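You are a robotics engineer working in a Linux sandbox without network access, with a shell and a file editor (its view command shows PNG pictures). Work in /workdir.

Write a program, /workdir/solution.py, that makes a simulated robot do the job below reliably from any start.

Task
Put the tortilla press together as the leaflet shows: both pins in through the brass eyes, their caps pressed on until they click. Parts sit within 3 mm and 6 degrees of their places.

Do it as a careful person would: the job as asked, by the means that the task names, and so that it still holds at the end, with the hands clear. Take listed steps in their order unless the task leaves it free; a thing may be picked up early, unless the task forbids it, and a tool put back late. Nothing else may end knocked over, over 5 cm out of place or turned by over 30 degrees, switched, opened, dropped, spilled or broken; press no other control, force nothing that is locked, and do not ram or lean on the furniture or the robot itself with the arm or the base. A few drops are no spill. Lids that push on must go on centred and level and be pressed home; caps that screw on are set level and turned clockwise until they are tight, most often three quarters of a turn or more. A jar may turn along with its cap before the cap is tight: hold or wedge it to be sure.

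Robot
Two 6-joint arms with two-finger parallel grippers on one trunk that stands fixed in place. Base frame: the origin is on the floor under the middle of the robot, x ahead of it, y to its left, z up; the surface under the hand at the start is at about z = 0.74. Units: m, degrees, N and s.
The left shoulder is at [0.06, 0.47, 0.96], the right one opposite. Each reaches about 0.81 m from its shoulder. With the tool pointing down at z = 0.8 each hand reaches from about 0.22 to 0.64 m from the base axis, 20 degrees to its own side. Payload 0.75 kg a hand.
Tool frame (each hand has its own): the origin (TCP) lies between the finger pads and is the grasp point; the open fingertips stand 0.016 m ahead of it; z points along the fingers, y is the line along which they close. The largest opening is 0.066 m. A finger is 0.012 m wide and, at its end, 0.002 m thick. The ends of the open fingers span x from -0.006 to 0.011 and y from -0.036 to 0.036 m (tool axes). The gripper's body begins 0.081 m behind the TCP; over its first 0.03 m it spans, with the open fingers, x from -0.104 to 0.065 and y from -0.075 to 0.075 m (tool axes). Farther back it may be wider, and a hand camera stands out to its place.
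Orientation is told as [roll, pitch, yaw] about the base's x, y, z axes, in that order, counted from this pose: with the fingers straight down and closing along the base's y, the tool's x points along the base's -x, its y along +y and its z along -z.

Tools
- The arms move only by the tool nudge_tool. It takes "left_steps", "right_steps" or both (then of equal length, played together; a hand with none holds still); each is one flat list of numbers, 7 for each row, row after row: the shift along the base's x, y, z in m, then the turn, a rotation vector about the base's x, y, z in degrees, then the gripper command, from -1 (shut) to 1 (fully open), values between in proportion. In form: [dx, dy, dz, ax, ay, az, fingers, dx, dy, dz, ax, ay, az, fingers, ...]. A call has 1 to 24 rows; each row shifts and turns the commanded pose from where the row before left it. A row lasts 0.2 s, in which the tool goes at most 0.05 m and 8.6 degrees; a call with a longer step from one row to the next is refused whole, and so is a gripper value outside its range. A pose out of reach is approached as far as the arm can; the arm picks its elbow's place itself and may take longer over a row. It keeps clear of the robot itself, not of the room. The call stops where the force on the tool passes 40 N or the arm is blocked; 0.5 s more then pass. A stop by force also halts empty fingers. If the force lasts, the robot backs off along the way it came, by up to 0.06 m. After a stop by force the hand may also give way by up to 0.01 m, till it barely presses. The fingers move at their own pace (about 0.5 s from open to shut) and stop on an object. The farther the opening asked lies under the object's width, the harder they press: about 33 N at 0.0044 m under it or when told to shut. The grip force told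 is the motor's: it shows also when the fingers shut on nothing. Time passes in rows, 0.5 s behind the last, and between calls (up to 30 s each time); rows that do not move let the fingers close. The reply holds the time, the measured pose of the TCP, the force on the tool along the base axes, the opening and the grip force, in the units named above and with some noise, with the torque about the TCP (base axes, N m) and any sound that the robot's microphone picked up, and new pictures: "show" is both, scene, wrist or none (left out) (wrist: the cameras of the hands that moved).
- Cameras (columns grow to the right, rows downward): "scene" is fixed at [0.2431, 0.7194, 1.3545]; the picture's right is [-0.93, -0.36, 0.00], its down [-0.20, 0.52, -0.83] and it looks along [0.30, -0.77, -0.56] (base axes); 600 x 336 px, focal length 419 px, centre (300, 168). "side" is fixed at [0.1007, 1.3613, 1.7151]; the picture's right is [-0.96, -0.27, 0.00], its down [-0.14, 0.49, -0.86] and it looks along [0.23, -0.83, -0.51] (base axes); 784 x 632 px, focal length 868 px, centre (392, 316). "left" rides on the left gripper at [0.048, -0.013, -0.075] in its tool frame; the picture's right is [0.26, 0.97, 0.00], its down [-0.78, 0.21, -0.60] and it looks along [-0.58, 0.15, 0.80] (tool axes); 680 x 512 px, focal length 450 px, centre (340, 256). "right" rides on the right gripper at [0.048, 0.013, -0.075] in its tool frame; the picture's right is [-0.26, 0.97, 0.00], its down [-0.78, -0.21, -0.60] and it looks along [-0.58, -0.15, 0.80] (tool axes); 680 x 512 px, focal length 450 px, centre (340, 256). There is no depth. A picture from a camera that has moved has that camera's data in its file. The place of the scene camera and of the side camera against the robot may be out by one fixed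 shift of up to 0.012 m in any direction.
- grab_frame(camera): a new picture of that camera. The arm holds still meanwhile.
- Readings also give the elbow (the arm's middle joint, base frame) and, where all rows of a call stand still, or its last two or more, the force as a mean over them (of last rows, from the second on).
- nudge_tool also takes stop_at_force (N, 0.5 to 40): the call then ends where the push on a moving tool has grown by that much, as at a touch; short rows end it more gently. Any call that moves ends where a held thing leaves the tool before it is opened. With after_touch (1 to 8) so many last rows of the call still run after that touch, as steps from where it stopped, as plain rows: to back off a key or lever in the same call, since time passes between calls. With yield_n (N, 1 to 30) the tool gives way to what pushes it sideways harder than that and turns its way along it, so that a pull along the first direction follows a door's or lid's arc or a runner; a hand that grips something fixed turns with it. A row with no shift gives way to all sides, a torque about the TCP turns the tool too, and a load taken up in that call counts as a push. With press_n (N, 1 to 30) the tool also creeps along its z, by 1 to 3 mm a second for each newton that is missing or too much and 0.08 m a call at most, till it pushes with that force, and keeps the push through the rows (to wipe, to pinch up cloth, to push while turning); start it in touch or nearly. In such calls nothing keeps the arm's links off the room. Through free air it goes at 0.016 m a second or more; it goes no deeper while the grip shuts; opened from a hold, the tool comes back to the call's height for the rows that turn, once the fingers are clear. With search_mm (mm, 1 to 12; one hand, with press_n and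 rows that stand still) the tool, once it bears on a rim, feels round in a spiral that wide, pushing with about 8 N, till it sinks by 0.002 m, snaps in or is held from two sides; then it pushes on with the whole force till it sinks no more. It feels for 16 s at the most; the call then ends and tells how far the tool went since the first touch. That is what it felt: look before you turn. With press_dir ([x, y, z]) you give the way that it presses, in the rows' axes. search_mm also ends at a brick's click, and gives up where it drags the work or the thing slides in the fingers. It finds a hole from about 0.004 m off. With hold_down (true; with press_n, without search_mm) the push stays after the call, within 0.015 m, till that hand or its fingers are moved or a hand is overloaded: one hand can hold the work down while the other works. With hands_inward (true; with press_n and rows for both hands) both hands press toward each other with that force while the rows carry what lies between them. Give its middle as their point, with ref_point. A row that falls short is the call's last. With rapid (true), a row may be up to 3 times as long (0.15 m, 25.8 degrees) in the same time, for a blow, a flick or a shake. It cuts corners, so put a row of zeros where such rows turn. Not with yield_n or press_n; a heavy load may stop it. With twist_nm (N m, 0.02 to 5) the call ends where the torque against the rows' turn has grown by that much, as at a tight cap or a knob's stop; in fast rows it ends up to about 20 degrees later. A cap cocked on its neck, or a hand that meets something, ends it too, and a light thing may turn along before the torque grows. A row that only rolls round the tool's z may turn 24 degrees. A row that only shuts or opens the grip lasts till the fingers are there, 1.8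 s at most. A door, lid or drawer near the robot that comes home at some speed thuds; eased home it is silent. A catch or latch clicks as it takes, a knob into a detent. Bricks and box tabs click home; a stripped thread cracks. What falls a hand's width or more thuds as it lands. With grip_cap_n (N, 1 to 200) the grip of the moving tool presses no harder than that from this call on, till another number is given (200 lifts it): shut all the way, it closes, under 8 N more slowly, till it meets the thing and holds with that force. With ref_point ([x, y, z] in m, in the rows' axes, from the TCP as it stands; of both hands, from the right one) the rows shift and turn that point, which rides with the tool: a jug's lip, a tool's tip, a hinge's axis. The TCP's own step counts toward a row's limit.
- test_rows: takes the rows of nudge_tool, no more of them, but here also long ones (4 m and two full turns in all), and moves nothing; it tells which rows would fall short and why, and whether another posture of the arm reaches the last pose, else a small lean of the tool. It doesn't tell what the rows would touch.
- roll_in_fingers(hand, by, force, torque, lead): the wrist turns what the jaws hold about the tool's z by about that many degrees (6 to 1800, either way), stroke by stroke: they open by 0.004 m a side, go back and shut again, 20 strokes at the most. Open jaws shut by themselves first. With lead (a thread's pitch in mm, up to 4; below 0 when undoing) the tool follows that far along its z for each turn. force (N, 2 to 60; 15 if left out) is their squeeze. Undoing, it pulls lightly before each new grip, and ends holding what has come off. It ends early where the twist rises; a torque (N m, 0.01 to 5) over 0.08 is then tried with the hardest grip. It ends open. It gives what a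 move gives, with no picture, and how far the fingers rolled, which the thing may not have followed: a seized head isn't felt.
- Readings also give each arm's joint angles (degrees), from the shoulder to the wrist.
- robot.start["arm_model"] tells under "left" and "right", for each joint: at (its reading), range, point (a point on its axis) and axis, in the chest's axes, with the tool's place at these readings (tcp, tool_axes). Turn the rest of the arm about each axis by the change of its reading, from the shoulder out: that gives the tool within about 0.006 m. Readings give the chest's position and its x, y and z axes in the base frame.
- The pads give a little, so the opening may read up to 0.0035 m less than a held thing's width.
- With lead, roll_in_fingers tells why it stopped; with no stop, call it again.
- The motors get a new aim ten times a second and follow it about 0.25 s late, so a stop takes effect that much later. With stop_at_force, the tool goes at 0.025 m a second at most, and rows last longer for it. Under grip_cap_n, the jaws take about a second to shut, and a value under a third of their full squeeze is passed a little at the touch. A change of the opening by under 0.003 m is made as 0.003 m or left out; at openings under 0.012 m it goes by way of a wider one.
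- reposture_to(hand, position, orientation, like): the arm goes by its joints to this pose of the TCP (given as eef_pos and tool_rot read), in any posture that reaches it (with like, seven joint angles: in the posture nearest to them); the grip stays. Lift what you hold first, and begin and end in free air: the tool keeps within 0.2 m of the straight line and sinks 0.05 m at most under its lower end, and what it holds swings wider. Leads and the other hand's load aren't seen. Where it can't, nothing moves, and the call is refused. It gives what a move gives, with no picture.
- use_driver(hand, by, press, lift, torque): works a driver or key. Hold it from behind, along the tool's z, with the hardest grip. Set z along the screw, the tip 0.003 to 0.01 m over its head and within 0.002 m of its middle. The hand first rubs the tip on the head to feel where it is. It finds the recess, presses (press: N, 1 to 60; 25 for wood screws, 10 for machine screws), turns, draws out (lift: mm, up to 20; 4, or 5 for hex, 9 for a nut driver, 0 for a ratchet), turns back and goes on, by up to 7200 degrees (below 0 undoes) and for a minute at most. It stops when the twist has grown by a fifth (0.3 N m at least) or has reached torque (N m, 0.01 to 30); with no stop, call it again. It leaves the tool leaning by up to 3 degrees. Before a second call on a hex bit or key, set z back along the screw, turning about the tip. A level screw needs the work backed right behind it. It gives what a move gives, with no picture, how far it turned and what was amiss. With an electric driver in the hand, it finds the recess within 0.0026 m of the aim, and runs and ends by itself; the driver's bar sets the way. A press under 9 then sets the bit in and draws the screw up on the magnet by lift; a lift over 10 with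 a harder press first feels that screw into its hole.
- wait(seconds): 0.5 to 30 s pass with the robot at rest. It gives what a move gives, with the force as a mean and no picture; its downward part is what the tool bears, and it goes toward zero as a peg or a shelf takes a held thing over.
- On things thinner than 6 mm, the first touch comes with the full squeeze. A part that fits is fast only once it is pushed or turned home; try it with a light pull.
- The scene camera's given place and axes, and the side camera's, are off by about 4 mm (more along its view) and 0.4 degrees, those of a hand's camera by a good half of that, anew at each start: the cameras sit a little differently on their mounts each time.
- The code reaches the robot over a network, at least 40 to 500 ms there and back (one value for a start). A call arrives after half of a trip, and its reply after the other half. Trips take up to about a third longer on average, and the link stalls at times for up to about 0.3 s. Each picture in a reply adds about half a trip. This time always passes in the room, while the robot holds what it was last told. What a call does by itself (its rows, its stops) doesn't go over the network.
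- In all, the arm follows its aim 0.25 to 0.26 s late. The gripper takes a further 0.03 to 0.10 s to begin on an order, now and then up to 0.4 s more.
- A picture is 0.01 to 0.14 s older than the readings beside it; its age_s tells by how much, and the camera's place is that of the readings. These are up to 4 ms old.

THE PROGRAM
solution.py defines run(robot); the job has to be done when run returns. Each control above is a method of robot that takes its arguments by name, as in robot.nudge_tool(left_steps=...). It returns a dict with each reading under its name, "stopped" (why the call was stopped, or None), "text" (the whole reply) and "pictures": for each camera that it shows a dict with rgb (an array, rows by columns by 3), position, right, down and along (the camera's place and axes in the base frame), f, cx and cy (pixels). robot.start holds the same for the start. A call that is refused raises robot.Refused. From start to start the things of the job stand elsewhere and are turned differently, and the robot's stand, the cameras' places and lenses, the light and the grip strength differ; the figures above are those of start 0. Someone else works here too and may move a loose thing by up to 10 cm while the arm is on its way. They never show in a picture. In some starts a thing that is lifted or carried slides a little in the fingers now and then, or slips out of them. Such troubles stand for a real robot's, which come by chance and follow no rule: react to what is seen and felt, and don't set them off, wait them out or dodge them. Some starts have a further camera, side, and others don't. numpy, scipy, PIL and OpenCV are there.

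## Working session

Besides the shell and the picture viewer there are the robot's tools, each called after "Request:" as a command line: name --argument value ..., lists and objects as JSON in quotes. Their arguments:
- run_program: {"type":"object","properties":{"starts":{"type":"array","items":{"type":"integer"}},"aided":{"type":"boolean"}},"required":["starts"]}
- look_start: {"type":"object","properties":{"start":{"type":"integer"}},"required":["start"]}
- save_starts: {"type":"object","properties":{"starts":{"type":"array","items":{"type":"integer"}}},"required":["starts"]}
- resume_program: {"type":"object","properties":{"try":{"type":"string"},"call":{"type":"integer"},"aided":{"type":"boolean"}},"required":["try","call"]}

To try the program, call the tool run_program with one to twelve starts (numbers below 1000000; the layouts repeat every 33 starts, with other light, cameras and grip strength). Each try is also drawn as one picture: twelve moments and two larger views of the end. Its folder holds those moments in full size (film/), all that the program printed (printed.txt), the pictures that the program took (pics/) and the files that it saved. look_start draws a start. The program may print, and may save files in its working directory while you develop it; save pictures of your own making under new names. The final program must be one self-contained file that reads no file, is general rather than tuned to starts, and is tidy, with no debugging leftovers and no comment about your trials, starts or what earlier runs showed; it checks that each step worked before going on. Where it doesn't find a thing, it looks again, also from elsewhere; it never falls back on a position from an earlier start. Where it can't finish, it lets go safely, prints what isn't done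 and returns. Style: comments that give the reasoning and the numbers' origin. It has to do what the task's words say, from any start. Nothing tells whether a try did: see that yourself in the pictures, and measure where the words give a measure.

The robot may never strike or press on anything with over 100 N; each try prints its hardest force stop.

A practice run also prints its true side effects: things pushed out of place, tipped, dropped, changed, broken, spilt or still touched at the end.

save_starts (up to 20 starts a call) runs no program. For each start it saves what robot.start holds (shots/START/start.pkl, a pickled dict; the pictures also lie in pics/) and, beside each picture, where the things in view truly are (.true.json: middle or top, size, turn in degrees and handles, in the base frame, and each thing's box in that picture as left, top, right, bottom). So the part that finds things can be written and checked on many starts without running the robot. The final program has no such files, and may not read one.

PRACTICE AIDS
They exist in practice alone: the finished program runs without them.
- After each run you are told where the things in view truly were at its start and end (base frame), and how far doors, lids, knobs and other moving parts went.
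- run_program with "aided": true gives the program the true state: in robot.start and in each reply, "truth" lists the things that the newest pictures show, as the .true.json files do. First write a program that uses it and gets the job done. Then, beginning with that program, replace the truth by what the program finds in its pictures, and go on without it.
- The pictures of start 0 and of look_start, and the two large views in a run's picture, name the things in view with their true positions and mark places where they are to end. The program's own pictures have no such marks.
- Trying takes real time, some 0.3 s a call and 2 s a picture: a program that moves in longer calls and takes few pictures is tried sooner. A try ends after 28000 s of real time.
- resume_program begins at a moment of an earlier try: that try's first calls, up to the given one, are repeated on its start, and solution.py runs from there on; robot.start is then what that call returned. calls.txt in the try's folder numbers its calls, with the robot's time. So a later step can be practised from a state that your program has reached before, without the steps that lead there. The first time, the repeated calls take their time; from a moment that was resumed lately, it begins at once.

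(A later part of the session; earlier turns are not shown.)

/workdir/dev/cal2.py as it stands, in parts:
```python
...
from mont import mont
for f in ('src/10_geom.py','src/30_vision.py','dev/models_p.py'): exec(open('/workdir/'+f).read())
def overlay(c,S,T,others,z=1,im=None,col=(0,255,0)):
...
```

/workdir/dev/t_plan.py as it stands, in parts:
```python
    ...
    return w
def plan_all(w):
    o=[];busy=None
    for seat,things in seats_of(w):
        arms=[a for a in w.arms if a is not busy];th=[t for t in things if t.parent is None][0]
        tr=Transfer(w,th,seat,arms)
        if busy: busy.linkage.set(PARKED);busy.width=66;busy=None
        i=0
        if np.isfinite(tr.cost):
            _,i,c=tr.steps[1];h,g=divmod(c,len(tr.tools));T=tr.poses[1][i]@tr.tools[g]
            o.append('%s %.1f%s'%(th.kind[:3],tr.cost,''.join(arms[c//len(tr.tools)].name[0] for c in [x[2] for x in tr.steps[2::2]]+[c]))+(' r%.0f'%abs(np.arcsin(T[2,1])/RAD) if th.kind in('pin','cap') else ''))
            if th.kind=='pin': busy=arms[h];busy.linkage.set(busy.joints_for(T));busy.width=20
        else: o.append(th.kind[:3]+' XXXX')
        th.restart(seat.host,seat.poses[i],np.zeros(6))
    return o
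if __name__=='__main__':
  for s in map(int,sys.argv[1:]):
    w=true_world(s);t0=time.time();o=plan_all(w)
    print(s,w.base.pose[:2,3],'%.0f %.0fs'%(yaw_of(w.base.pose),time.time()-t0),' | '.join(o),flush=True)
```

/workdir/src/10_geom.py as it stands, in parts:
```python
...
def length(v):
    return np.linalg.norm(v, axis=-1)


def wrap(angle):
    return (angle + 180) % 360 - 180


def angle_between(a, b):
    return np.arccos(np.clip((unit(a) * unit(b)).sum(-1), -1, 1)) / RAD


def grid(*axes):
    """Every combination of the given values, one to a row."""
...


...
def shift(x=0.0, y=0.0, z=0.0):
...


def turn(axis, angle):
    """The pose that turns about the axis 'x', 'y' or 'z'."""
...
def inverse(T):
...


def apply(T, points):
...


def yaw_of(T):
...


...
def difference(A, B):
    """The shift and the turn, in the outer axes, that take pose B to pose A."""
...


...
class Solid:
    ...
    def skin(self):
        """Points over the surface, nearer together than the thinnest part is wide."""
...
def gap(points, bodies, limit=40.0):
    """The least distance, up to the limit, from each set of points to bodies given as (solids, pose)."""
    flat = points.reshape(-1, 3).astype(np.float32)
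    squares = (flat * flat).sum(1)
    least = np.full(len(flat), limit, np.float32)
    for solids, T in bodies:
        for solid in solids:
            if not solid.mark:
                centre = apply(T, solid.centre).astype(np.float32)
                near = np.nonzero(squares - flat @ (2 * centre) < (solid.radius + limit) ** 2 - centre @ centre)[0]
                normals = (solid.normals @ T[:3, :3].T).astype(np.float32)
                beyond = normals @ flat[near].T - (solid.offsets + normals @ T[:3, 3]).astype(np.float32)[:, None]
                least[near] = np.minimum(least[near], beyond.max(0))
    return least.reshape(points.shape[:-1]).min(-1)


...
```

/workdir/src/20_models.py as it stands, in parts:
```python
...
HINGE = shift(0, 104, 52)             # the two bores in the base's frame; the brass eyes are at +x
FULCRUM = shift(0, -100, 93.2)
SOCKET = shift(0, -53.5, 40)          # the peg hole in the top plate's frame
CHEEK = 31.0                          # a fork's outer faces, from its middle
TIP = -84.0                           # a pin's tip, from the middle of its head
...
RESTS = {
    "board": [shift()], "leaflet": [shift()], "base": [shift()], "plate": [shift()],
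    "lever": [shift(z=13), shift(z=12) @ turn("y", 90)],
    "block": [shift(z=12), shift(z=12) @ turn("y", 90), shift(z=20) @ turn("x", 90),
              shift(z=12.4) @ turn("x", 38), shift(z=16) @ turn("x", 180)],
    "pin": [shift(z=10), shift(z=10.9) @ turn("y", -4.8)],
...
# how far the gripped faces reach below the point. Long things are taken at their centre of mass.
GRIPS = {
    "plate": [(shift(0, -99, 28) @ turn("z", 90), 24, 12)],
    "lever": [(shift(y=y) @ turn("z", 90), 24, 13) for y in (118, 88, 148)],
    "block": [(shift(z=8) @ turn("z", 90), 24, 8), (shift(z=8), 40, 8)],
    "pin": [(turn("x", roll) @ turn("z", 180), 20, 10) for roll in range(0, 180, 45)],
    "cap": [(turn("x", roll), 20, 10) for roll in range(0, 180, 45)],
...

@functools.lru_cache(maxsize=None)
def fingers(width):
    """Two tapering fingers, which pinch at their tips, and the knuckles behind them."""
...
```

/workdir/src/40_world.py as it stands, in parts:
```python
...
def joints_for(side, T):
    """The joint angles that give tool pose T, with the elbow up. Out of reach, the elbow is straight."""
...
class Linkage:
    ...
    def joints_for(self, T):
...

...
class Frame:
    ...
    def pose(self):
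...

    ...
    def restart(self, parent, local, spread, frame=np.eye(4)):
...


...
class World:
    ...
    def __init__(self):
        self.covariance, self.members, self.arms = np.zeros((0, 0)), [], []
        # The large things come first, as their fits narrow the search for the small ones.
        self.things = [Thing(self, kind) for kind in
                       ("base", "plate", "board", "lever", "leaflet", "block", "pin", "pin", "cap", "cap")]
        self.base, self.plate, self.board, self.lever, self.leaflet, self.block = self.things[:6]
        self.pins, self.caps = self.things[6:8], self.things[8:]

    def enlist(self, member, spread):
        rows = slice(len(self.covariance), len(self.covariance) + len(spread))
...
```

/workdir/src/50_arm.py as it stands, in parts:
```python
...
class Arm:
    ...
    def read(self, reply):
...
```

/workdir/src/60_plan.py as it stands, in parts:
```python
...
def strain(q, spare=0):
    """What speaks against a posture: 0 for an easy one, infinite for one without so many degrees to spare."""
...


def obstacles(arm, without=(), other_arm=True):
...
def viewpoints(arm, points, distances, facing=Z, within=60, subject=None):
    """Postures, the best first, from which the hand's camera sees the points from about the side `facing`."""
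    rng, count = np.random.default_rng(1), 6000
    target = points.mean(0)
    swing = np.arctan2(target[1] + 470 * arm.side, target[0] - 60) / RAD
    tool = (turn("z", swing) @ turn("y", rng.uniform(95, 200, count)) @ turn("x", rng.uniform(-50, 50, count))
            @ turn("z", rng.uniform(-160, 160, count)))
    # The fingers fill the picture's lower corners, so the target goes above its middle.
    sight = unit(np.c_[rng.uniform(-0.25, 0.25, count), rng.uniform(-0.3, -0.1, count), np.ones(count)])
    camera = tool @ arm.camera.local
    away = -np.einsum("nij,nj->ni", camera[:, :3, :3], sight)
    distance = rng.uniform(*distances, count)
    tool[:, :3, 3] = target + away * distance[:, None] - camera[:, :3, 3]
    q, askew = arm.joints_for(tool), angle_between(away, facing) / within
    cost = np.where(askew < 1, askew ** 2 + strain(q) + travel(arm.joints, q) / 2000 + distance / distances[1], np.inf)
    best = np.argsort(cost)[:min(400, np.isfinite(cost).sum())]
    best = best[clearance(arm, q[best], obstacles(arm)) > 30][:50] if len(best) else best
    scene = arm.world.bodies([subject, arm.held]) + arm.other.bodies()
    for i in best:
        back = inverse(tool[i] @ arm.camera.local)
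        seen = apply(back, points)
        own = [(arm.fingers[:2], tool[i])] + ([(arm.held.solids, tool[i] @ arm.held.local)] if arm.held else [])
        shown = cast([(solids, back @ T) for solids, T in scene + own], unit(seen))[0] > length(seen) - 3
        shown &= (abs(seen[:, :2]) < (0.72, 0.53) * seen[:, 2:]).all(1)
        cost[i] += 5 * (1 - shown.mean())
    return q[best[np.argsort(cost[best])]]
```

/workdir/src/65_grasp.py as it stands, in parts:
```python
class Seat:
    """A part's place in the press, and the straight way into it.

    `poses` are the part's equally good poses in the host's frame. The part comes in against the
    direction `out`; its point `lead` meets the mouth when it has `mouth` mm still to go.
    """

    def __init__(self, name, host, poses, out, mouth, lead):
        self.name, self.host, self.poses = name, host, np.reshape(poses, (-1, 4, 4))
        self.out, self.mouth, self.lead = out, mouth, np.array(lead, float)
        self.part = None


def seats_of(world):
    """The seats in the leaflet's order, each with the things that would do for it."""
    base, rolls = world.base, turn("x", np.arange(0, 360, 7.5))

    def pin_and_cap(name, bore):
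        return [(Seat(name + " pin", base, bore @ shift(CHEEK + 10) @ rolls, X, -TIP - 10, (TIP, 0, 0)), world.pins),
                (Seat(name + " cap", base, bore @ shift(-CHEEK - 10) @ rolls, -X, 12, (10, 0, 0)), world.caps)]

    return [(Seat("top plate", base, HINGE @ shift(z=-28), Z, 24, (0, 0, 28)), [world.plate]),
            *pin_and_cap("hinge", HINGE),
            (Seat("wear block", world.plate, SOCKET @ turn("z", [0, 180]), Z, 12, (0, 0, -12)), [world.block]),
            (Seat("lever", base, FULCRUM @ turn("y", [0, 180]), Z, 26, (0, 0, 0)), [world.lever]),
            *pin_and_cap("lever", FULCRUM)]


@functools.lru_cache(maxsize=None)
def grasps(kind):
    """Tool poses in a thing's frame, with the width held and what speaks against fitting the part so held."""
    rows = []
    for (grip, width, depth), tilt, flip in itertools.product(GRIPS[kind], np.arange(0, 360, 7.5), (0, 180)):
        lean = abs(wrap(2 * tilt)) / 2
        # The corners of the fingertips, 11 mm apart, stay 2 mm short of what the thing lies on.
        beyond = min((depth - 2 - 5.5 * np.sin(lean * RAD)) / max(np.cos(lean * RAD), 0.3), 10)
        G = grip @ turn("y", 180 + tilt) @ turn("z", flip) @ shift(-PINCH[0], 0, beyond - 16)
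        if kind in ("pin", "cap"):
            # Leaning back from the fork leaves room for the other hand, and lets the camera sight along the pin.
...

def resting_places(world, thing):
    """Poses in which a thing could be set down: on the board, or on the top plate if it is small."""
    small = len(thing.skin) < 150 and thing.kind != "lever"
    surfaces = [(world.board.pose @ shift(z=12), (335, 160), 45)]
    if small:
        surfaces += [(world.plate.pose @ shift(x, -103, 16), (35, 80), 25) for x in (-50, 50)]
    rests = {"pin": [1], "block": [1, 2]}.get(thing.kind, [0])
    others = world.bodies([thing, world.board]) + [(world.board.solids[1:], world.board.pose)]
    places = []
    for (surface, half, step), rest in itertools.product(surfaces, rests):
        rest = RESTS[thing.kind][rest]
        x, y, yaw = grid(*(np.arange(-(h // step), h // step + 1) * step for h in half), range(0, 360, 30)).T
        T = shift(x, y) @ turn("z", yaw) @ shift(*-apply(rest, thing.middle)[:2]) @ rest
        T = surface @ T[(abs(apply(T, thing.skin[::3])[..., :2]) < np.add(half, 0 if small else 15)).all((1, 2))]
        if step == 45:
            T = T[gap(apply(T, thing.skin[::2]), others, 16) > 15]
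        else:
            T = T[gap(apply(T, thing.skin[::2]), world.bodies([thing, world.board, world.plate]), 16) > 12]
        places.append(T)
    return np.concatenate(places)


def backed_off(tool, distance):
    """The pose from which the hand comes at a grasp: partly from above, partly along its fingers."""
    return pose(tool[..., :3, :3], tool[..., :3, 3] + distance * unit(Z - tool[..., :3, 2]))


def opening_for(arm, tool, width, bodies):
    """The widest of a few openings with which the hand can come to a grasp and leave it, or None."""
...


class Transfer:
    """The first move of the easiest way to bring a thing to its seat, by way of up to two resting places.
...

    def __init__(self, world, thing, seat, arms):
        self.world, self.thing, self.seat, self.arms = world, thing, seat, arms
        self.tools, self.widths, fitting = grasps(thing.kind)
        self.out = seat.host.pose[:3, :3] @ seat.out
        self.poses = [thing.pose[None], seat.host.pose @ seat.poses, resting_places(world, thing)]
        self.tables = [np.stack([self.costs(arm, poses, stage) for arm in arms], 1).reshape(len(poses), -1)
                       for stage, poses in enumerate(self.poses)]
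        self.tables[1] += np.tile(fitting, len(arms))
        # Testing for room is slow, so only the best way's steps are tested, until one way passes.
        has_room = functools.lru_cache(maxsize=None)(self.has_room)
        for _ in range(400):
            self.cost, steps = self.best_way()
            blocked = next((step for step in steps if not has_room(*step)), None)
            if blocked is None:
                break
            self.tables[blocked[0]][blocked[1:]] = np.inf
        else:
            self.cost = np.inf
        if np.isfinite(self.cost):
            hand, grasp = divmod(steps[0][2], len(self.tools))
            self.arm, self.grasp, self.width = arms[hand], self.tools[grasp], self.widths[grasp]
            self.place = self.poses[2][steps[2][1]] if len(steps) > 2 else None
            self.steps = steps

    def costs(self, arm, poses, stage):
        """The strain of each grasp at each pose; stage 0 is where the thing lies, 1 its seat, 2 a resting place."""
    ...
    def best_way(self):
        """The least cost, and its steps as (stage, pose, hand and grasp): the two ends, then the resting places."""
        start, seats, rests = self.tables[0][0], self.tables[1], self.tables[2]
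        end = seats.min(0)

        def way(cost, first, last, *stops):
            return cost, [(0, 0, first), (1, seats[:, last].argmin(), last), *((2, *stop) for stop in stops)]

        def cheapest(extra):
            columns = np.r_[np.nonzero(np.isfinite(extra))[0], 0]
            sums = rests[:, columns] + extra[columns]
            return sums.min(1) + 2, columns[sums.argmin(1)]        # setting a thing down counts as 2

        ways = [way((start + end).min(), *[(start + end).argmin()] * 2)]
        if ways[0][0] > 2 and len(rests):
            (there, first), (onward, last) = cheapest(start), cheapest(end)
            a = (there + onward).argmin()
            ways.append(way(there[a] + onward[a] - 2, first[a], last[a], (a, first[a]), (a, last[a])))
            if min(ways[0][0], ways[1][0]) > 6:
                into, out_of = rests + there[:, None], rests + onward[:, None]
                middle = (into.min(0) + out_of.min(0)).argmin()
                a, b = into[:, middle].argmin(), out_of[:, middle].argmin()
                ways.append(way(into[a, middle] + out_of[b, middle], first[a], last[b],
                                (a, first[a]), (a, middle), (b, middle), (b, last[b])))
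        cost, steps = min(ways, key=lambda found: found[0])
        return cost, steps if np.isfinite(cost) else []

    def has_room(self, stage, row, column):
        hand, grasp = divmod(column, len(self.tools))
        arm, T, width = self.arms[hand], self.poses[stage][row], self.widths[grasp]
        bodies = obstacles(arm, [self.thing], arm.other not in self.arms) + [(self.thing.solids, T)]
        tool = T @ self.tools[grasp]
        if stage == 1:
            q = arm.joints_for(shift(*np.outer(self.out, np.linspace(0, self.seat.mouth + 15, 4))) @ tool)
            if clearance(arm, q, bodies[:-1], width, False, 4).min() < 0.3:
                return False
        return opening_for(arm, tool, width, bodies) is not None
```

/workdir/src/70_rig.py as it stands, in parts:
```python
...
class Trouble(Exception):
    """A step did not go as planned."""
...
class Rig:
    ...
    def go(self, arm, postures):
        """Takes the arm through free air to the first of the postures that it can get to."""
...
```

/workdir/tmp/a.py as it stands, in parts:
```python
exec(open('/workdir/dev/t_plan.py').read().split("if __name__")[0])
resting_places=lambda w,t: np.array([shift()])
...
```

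```bash
cd /workdir && python3 - <<'E'
p='src/20_models.py';s=open(p).read()
s=s.replace('''GRIPS = {
''','''GRIPS = {
    "base": [(shift(x, y, z), width, 12) for x in (-21, 21) for y, z, width in ((-104.5, 85, 35), (108.2, 52, 32.5))],
''')
open(p,'w').write(s)

p='src/60_plan.py';s=open(p).read()
s=s.replace('''    q, askew = arm.joints_for(tool), angle_between(away, facing) / within
''','''    q, askew = arm.joints_for(tool), angle_between(away, np.reshape(facing, (-1, 1, 3))).min(0) / within
''')
s=s.replace('''"""Postures, the best first, from which the hand's camera sees the points from about the side `facing`."""''','''"""Postures from which the hand's camera sees the points from one of the sides `facing`, the best
    first, and what speaks against the best."""''')
s=s.replace("    return q[best[np.argsort(cost[best])]]\n","    return q[best[np.argsort(cost[best])]], cost[best].min(initial=np.inf)\n")
open(p,'w').write(s)

p='src/65_grasp.py';s=open(p).read()
old=s[:s.index("@functools.lru_cache(maxsize=None)\ndef grasps")]
new='''class Seat:
    """A part's place in the press, and the straight way into it.

    `poses` are the part's equally good poses in the host's frame. The part comes in against the
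    direction `out`; its point `lead` meets the mouth when it has `mouth` mm still to go.
    """

    def __init__(self, name, things, host, poses, out, mouth, lead):
        self.name, self.things, self.host, self.poses = name, things, host, np.reshape(poses, (-1, 4, 4))
        self.out, self.mouth, self.lead = out, mouth, np.array(lead, float)

    def nearest(self, T):
        """The one of the poses that is most like T, in the host's frame."""
        return self.poses[np.einsum("ij,nij->n", (inverse(self.host.pose) @ T)[:3, :3], self.poses[:, :3, :3]).argmax()]

    def misfit(self, thing):
        """How far a thing's leading point is from its place, along the host's axes, and how far it is turned."""
        T, wanted = inverse(self.host.pose) @ thing.pose, self.nearest(thing.pose)
        angle = angle_between(T[:3, 0], X) if len(self.poses) > 2 else length(difference(T, wanted)[3:])
        return apply(T, self.lead) - apply(wanted, self.lead), angle


def seats_of(world):
    """The seats in the leaflet's order."""
    base, rolls = world.base, turn("x", np.arange(0, 360, 7.5))

    def pin_and_cap(name, bore):
        return [Seat(name + " pin", world.pins, base, bore @ shift(CHEEK + 10) @ rolls, X, -TIP - 10, (TIP, 0, 0)),
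                Seat(name + " cap", world.caps, base, bore @ shift(-CHEEK - 10) @ rolls, -X, 12, (10, 0, 0))]

    return [Seat("top plate", [world.plate], base, PLATE_SEAT, Z, 24, (0, 0, 28)),
            *pin_and_cap("hinge", HINGE),
            Seat("wear block", [world.block], world.plate, SOCKET @ turn("z", [0, 180]), Z, 12, (0, 0, -12)),
            Seat("lever", [world.lever], base, FULCRUM @ turn("y", [0, 180]), Z, 26, (0, 0, 0)),
            *pin_and_cap("lever", FULCRUM)]


'''
s=s.replace(old,new)
old=s[s.index("def resting_places"):s.index("def backed_off")]
new='''def resting_places(world, thing, rests):
    """Poses in which a thing could be set down: on the board, or on the top plate if it is small."""
    # On the board a thing may overhang, so long as its middle stays well inside the edge.
    surfaces = [(world.board, shift(z=12), (308, 132), 22)]
    if thing.kind in ("pin", "cap", "block"):
        surfaces += [(world.plate, shift(x, -103, 16), (12, 60), 12) for x in (-50, 50)]
    places = []
    for (under, surface, half, step), rest in itertools.product(surfaces, rests):
        x, y, yaw = grid(*(range(-h, h + 1, step) for h in half), range(0, 360, 30)).T
        T = under.pose @ surface @ shift(x, y) @ turn("z", yaw) @ shift(*-apply(rest, thing.middle)[:2]) @ rest
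        others = world.bodies([thing, world.board, under]) + [(under.solids[1:], under.pose)] + world.reserved
        T = T[gap(apply(T, [thing.middle]), others) > 20]
        if thing.kind == "pin":
            ends = apply(shift(z=-14) @ T, [[0, 0, 0], [TIP, 0, 0]])
            T = T[(gap(ends[:, :, None], [under.body]) < -2).all(1)]
        for stride in (15, 2):
            T = T[gap(apply(T, thing.skin[::stride]), others, 14) > 13]
        places.append(T)
    return np.concatenate(places)


'''
s=s.replace(old,new)
old=s[s.index("    def __init__(self, world, thing, seat, arms):"):s.index("        self.tables[1] +=")]
new='''    def __init__(self, world, thing, seat, base_pose=None):
        self.world, self.thing, self.seat, self.arms = world, thing, seat, world.arms
        arms, self.later = world.arms, base_pose is not None
        self.tools, self.widths, fitting = grasps(thing.kind)
        host = seat.host.pose
        if self.later:
            host = base_pose if seat.host is world.base else base_pose @ PLATE_SEAT
        self.out = host[:3, :3] @ seat.out
        rests = [RESTS[thing.kind][i] for i in {"pin": [1], "block": [1, 2]}.get(thing.kind, [0])]
        self.poses = [thing.pose[None], host @ seat.poses, resting_places(world, thing, rests)]
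        self.tables = [np.hstack([self.costs(arm, poses, stage) for arm in arms]) for stage, poses in enumerate(self.poses)]
'''
s=s.replace(old,new)
s=s.replace("ways = [way((start + end).min(), *[(start + end).argmin()] * 2)]","ways = [way(np.inf if self.later else (start + end).min(), *[(start + end).argmin()] * 2)]")
s=s.replace("""        bodies = obstacles(arm, [self.thing], arm.other not in self.arms) + [(self.thing.solids, T)]
        tool = T @ self.tools[grasp]
        if stage == 1:
""","""        bodies = obstacles(arm, [self.thing], other_arm=False) + [(self.thing.solids, T)]
        tool = T @ self.tools[grasp]
        if stage == 1 and self.later:
            return True
        if stage == 1:
""")
s+='''def slid(start, goal, shares, early=0.0):
    """Poses of the base on its way over the board; with `early` above 0 it turns before it shifts."""
    shares = np.asarray(shares, float)
    bow = early * shares * (1 - shares)
    x, y = (start[:2, 3] + np.multiply.outer(shares - bow, goal[:2, 3] - start[:2, 3])).T
    return shift(x, y, start[2, 3]) @ turn("z", (shares + bow) * wrap(yaw_of(goal) - yaw_of(start))) @ pose(start[:3, :3])


def awkwardness(T):
    """What speaks against working on the base at this pose.

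    The shoulders are 940 mm apart, so both hands get at the farther fork with ease only if it is
    about midway between them and at most 520 mm ahead, with its bore running across.
    """
    x, y, _ = max((T @ HINGE)[:3, 3], (T @ FULCRUM)[:3, 3], key=lambda point: point[0])
    return (max(x - 520, 0) / 35) ** 2 + (y / 35) ** 2 + ((abs(yaw_of(T)) - 90) / 12) ** 2


def working_place(world):
    """Where to slide the base: the pose, how early to turn it, and the loose things that are in the way."""
    start, options = world.base.pose, []
    loose = [thing for thing in world.things if thing.known and thing.kind in GRIPS and not thing.parent and thing is not world.base]
    # The base's middle stays 65 mm inside the board's edge, so that it cannot tip.
    nearest = world.board.pose[0, 3] - 100
    for x, y, yaw, early in itertools.product((420, 440, 460), (-40, -20, 0, 20, 40), (-90, 90), (0, -1, 1)):
        goal = shift(max(x, nearest), y, start[2, 3]) @ turn("z", yaw)
        swept = inverse(slid(start, goal, np.linspace(0.1, 1, 10), early))

        def room(thing, frames):
            return (abs(apply(frames @ thing.pose, thing.skin)[..., :2]) - (90, 125)).max(-1).min()

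        in_way = [thing for thing in loose if room(thing, swept) < min(14, room(thing, inverse(start)) - 1)]
        # With the eyes to the left, both pins and both caps have to change hands.
        cost = awkwardness(goal) + 0.6 * len(in_way) + (wrap(yaw - yaw_of(start)) / 75) ** 2 + 3 * (yaw > 0) + 0.1 * abs(early)
        options.append((cost, goal, early, in_way))
    return min(options, key=lambda option: option[0])[1:]


def drag_grip(world, goal, early):
    """The arm, grasp and width by which to slide the base, and its poses as far as that arm can take it."""
    way = slid(world.base.pose, goal, np.linspace(0, 1, 13), early)
    tools, widths, _ = grasps("base")
    options = []
    for arm, (G, width) in itertools.product(world.arms, zip(tools, widths)):
        if G[2, 2] < -0.6:
            strains = np.maximum.accumulate(strain(arm.joints_for(way @ G), 4))
            for last in (4, 8, 12):
                # The base follows the fork that has farther to go more willingly.
                moved = length((way[last] @ G - way[0] @ G)[:3, 3])
                options.append((strains[last] - last / 6 - moved / 40, arm, G, width, way[:last + 1]))
    for cost, arm, G, width, poses in sorted(options, key=lambda option: option[0]):
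        bodies = obstacles(arm, [world.base], other_arm=False)
        if np.isfinite(cost + strain(arm.joints_for(backed_off(poses[[0, -1]] @ G, 60))).sum()) \\
                and all(opening_for(arm, T @ G, width, bodies + [(world.base.solids, T)]) for T in poses[::4]):
            return arm, G, width, poses
    raise Trouble("no hand can get at the base")


'''
open(p,'w').write(s)
p='src/40_world.py';s=open(p).read()
s=s.replace("        self.pins, self.caps = self.things[6:8], self.things[8:]\n","        self.pins, self.caps = self.things[6:8], self.things[8:]\n        self.reserved = []                  # room in which nothing is to be set down\n")
open(p,'w').write(s)
p='src/10_geom.py';s=open(p).read()
s=s.replace("    return least.reshape(points.shape[:-1]).min(-1)","    return least.reshape(points.shape[:-1]).min(-1, initial=limit)")
open(p,'w').write(s)
E
python3 - <<'E'
p='/workdir/dev/t_plan.py';s=open(p).read()
s=s[:s.index("def plan_all")]+'''def plan_all(w):
    o=[];seats=seats_of(w)
    goal,early,inway=working_place(w);o.append('a%.1f>%.1f %s %.0f e%d'%(awkwardness(w.base.pose),awkwardness(goal),goal[:2,3].round(),yaw_of(goal),early))
    if awkwardness(w.base.pose)>awkwardness(goal)+1:
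        w.reserved=[(w.base.solids[:1],T) for T in slid(w.base.pose,goal,np.linspace(0,1,7),early)]
        for th in inway:
            tr=Transfer(w,th,[s for s in seats if th in s.things][0],goal);o.append('mv '+th.kind[:3]+' %.1f'%tr.cost)
            if np.isfinite(tr.cost): th.local=tr.place
        d=''
        while length(difference(w.base.pose,goal))>1 and len(d)<20:
            try: a,G,wd,ps=drag_grip(w,goal,early)
            except Trouble: d+='XXXX';w.base.local=goal;break
            d+='%s%s%d'%(a.name[0],'T' if wd==35 else 'L',len(ps)-1);w.base.local=ps[-1]
        o.append(d);w.reserved=[]
    for seat in seats:
        arms=w.arms;th=[t for t in seat.things if t.parent is None][0]
        tr=Transfer(w,th,seat);i=0
        if np.isfinite(tr.cost):
            _,i,c=tr.steps[1];h,g=divmod(c,len(tr.tools));T=tr.poses[1][i]@tr.tools[g]
            o.append('%s %.1f%s'%(th.kind[:3],tr.cost,''.join(arms[c//len(tr.tools)].name[0] for c in [x[2] for x in tr.steps[2::2]]+[c])))
        else: o.append(th.kind[:3]+' XXXX')
        th.restart(seat.host,seat.poses[i],np.zeros(6))
    return o
'''+s[s.index("if __name__"):]
s=s.replace("' | '","'|'")
open(p,'w').write(s)
E
export OMP_NUM_THREADS=1; (python3 dev/t_plan.py $(seq 0 2 32) & python3 dev/t_plan.py $(seq 1 2 32); wait) | sort -n
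```

```text
Traceback (most recent call last):
Traceback (most recent call last):
  File "/workdir/dev/t_plan.py", line 37, in <module>
    w=true_world(s);t0=time.time();o=plan_all(w)
                                     ~~~~~~~~^^^
  File "/workdir/dev/t_plan.py", line 13, in plan_all
    o=[];seats=seats_of(w)
               ~~~~~~~~^^^
  File "/workdir/src/65_grasp.py", line 31, in seats_of
    return [Seat("top plate", [world.plate], base, PLATE_SEAT, Z, 24, (0, 0, 28)),
                                                   ^^^^^^^^^^
NameError: name 'PLATE_SEAT' is not defined
  File "/workdir/dev/t_plan.py", line 37, in <module>
    w=true_world(s);t0=time.time();o=plan_all(w)
                                     ~~~~~~~~^^^
  File "/workdir/dev/t_plan.py", line 13, in plan_all
    o=[];seats=seats_of(w)
               ~~~~~~~~^^^
  File "/workdir/src/65_grasp.py", line 31, in seats_of
    return [Seat("top plate", [world.plate], base, PLATE_SEAT, Z, 24, (0, 0, 28)),
                                                   ^^^^^^^^^^
NameError: name 'PLATE_SEAT' is not defined
```

```bash
cd /workdir && sed -i 's/^FULCRUM = shift(0, -100, 93.2)/FULCRUM = shift(0, -100, 93.2)\nPLATE_SEAT = HINGE @ shift(z=-28)/' src/20_models.py; export OMP_NUM_THREADS=1; (python3 dev/t_plan.py $(seq 0 2 32) & python3 dev/t_plan.py $(seq 1 2 32); wait) | sort -n
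```

```text
0 [420.   0.] -90 3s a7.0>0.0 [420.   0.] -90 e0|rL12|pla 0.2l|pin 0.1r|cap 0.2l|blo 0.7r|lev 0.4r|pin 0.0r|cap 0.0l
1 [420.  20.] -90 4s a9.4>0.3 [420.  20.] -90 e0|lT12|pla 1.2l|pin 0.2r|cap 0.1l|blo 0.7r|lev 0.3r|pin 0.0r|cap 0.0l
2 [420.   0.] -90 3s a67.5>0.0 [420.   0.] -90 e0|mv pla 2.2|rT12|pla 0.2l|pin 0.1r|cap 0.3l|blo 0.3r|lev 0.2r|pin 0.0r|cap 0.0l
3 [420. -20.] -90 3s a34.8>0.3 [420. -20.] -90 e0|mv lev 2.1|rT12|pla 0.6l|pin 0.1r|cap 0.2l|blo 0.2r|lev 0.1r|pin 0.0r|cap 0.0l
4 [440.   0.] -90 3s a60.5>0.5 [440.   0.] -90 e-1|mv lev 2.3|rT12|pla 0.7l|pin 0.2r|cap 0.5l|blo 0.4r|lev 0.3r|pin 0.0r|cap 0.2l
5 [420.  20.] -90 4s a14.1>0.3 [420.  20.] -90 e0|mv lev 2.3|lT12|pla 0.1l|pin 0.2r|cap 0.3l|blo 1.2r|lev 0.3r|pin 0.0r|cap 0.2l
6 [420.  20.] 90 5s a2.3>0.3 [420.  20.] 90 e0|mv lev 2.2|lL12|pla 0.1l|pin 2.1rl|cap 2.0lr|blo XXXX|lev 0.2r|pin 2.1rl|cap 2.1lr
7 [420.   0.] -90 3s a3.7>0.0 [420.   0.] -90 e0|lT12|pla 0.7l|pin 0.1r|cap 0.7l|blo 0.3r|lev 0.2r|pin 0.0r|cap 0.3l
8 [420.   0.] -90 4s a4.5>0.0 [420.   0.] -90 e0|rT12|pla 2.1l|pin 0.1r|cap 0.1l|blo 0.6r|lev 0.2r|pin 0.0r|cap 0.0l
9 [455.   0.] -90 4s a24.8>1.2 [455.   0.] -90 e0|mv lev 2.3|lT12|pla 2.8ll|pin 0.4r|cap 0.3l|blo 1.4r|lev 0.3r|pin 0.0r|cap 0.0l
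10 [420. -20.] -90 3s a9.2>0.3 [420. -20.] -90 e0|mv pla 2.4|rT12|pla 0.6l|pin 0.1r|cap 0.2l|blo 0.2r|lev 0.4r|pin 0.0r|cap 0.0l
11 [457.   0.] 90 5s a30.0>1.1 [457.   0.] 90 e0|mv pla inf|mv cap 2.4|rL12|pla XXXX|pin 2.4rl|cap 2.1lr|blo 0.1r|lev 2.2rr|pin 2.9rl|cap 0.1r
12 [424.   0.] -90 4s a17.7>0.1 [424.   0.] -90 e0|mv lev 2.2|lT12|pla 0.3l|pin 0.2r|cap 0.1l|blo 0.9r|lev 0.2r|pin 0.0r|cap 0.0l
13 [420. -20.] -90 4s a9.0>0.3 [420. -20.] -90 e0|mv pla 2.4|rT12|pla 0.6l|pin 0.1r|cap 0.2l|blo XXXX|lev 0.1r|pin 0.0r|cap 0.0l
14 [420.   0.] 90 5s a6.0>0.0 [420.   0.] 90 e0|mv lev 2.1|lL12|pla 0.2l|pin 2.2rl|cap 2.0lr|blo 0.1r|lev 0.1r|pin 2.4rl|cap 2.1lr
15 [420.   0.] -90 3s a37.1>0.0 [420.   0.] -90 e0|mv lev 2.2|rT12|pla 0.2l|pin 0.1r|cap 0.4l|blo 0.3r|lev 0.2r|pin 0.0r|cap 0.1l
16 [420.   0.] -90 3s a7.2>0.0 [420.   0.] -90 e0|mv lev 2.2|lT12|pla 0.2l|pin 0.1r|cap 0.3l|blo 0.5r|lev 0.2l|pin 0.0r|cap 0.1l
17 [420.   0.] -90 3s a10.8>0.0 [420.   0.] -90 e0|lT12|pla 1.2l|pin 0.1r|cap 0.1l|blo 0.3r|lev 0.2r|pin 0.0r|cap 0.0l
18 [420.  20.] -90 3s a1.7>0.3 [420.  20.] -90 e0|lT12|pla 0.1l|pin 0.2r|cap 1.4l|blo 0.4r|lev 0.3r|pin 0.0r|cap 0.6l
19 [430.  15.] -90 3s a0.3>0.0 [420.   0.] -90 e0|pla 0.4l|pin 0.2r|cap 0.9l|blo 0.8r|lev 0.4r|pin 0.0r|cap 0.4l
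20 [420.   0.] -90 4s a11.7>0.0 [420.   0.] -90 e0|mv lev 2.2|lT12|pla 0.4l|pin 0.1r|cap 0.2l|blo 0.3r|lev XXXX|pin 0.0r|cap 0.0l
21 [420. -20.] -90 3s a12.2>0.3 [420. -20.] -90 e0|mv pla 2.5|rT12|pla 0.6l|pin 0.1r|cap 0.2l|blo 2.2rr|lev 0.1r|pin 0.0r|cap 0.0l
22 [452.   0.] -90 4s a68.8>1.1 [452.   0.] -90 e-1|mv lev 2.3|rT12|pla 1.2l|pin 0.4r|cap 0.3l|blo 1.1r|lev 0.3r|pin 0.0r|cap 0.0l
23 [420.   0.] 90 6s a6.7>0.0 [420.   0.] 90 e0|mv lev 2.1|lL12|pla 0.7l|pin 2.2rl|cap 2.0lr|blo XXXX|lev 0.1r|pin 2.4rl|cap 2.1lr
24 [420.   0.] -90 3s a4.1>0.0 [420.   0.] -90 e0|lT12|pla 0.2l|pin 0.1r|cap 0.2l|blo 0.4r|lev 0.2r|pin 0.0r|cap 0.0l
25 [420.   0.] -90 3s a9.4>0.0 [420.   0.] -90 e0|mv pla 2.2|mv lev 2.2|mv cap 2.1|rT12|pla 0.2l|pin 0.1r|cap 0.1l|blo 0.4r|lev 0.2r|pin 0.0r|cap 0.0l
26 [420. -20.] -90 3s a3.6>0.3 [420. -20.] -90 e0|rT12|pla 2.0l|pin 0.1r|cap 0.4l|blo 0.2r|lev 0.2r|pin 0.0r|cap 0.0l
27 [420.   0.] -90 3s a6.5>0.0 [420.   0.] -90 e0|mv lev 2.2|rT12|pla 0.2l|pin 0.1r|cap 0.4l|blo 0.6r|lev 0.2l|pin 0.0r|cap 0.1l
28 [427.   8.] -90 3s a0.2>0.0 [420.   0.] -90 e0|pla 0.3l|pin 0.1r|cap 0.9l|blo 0.4r|lev 0.3r|pin 0.0r|cap 0.4l
29 [420.   0.] -90 3s a5.1>0.0 [420.   0.] -90 e0|rT12|pla 2.2l|pin 0.1r|cap 0.3l|blo 0.3r|lev 0.3r|pin 0.0r|cap 0.0l
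30 [420.   0.] -90 3s a2.2>0.0 [420.   0.] -90 e0|mv pla 2.2|lT12|pla 0.2l|pin 0.1r|cap 0.5l|blo 0.3r|lev 0.2r|pin 0.0r|cap 0.1l
31 [420.   0.] -90 3s a12.0>0.0 [420.   0.] -90 e0|mv lev 2.2|lT12|pla 0.3l|pin 0.1r|cap 0.1l|blo 0.9r|lev 0.2r|pin 0.0r|cap 0.0l
32 [420.   0.] -90 3s a11.4>0.0 [420.   0.] -90 e0|lT12|pla 0.3l|pin 0.1r|cap 0.1l|blo 0.5r|lev 0.2r|pin 0.0r|cap 0.0l
```

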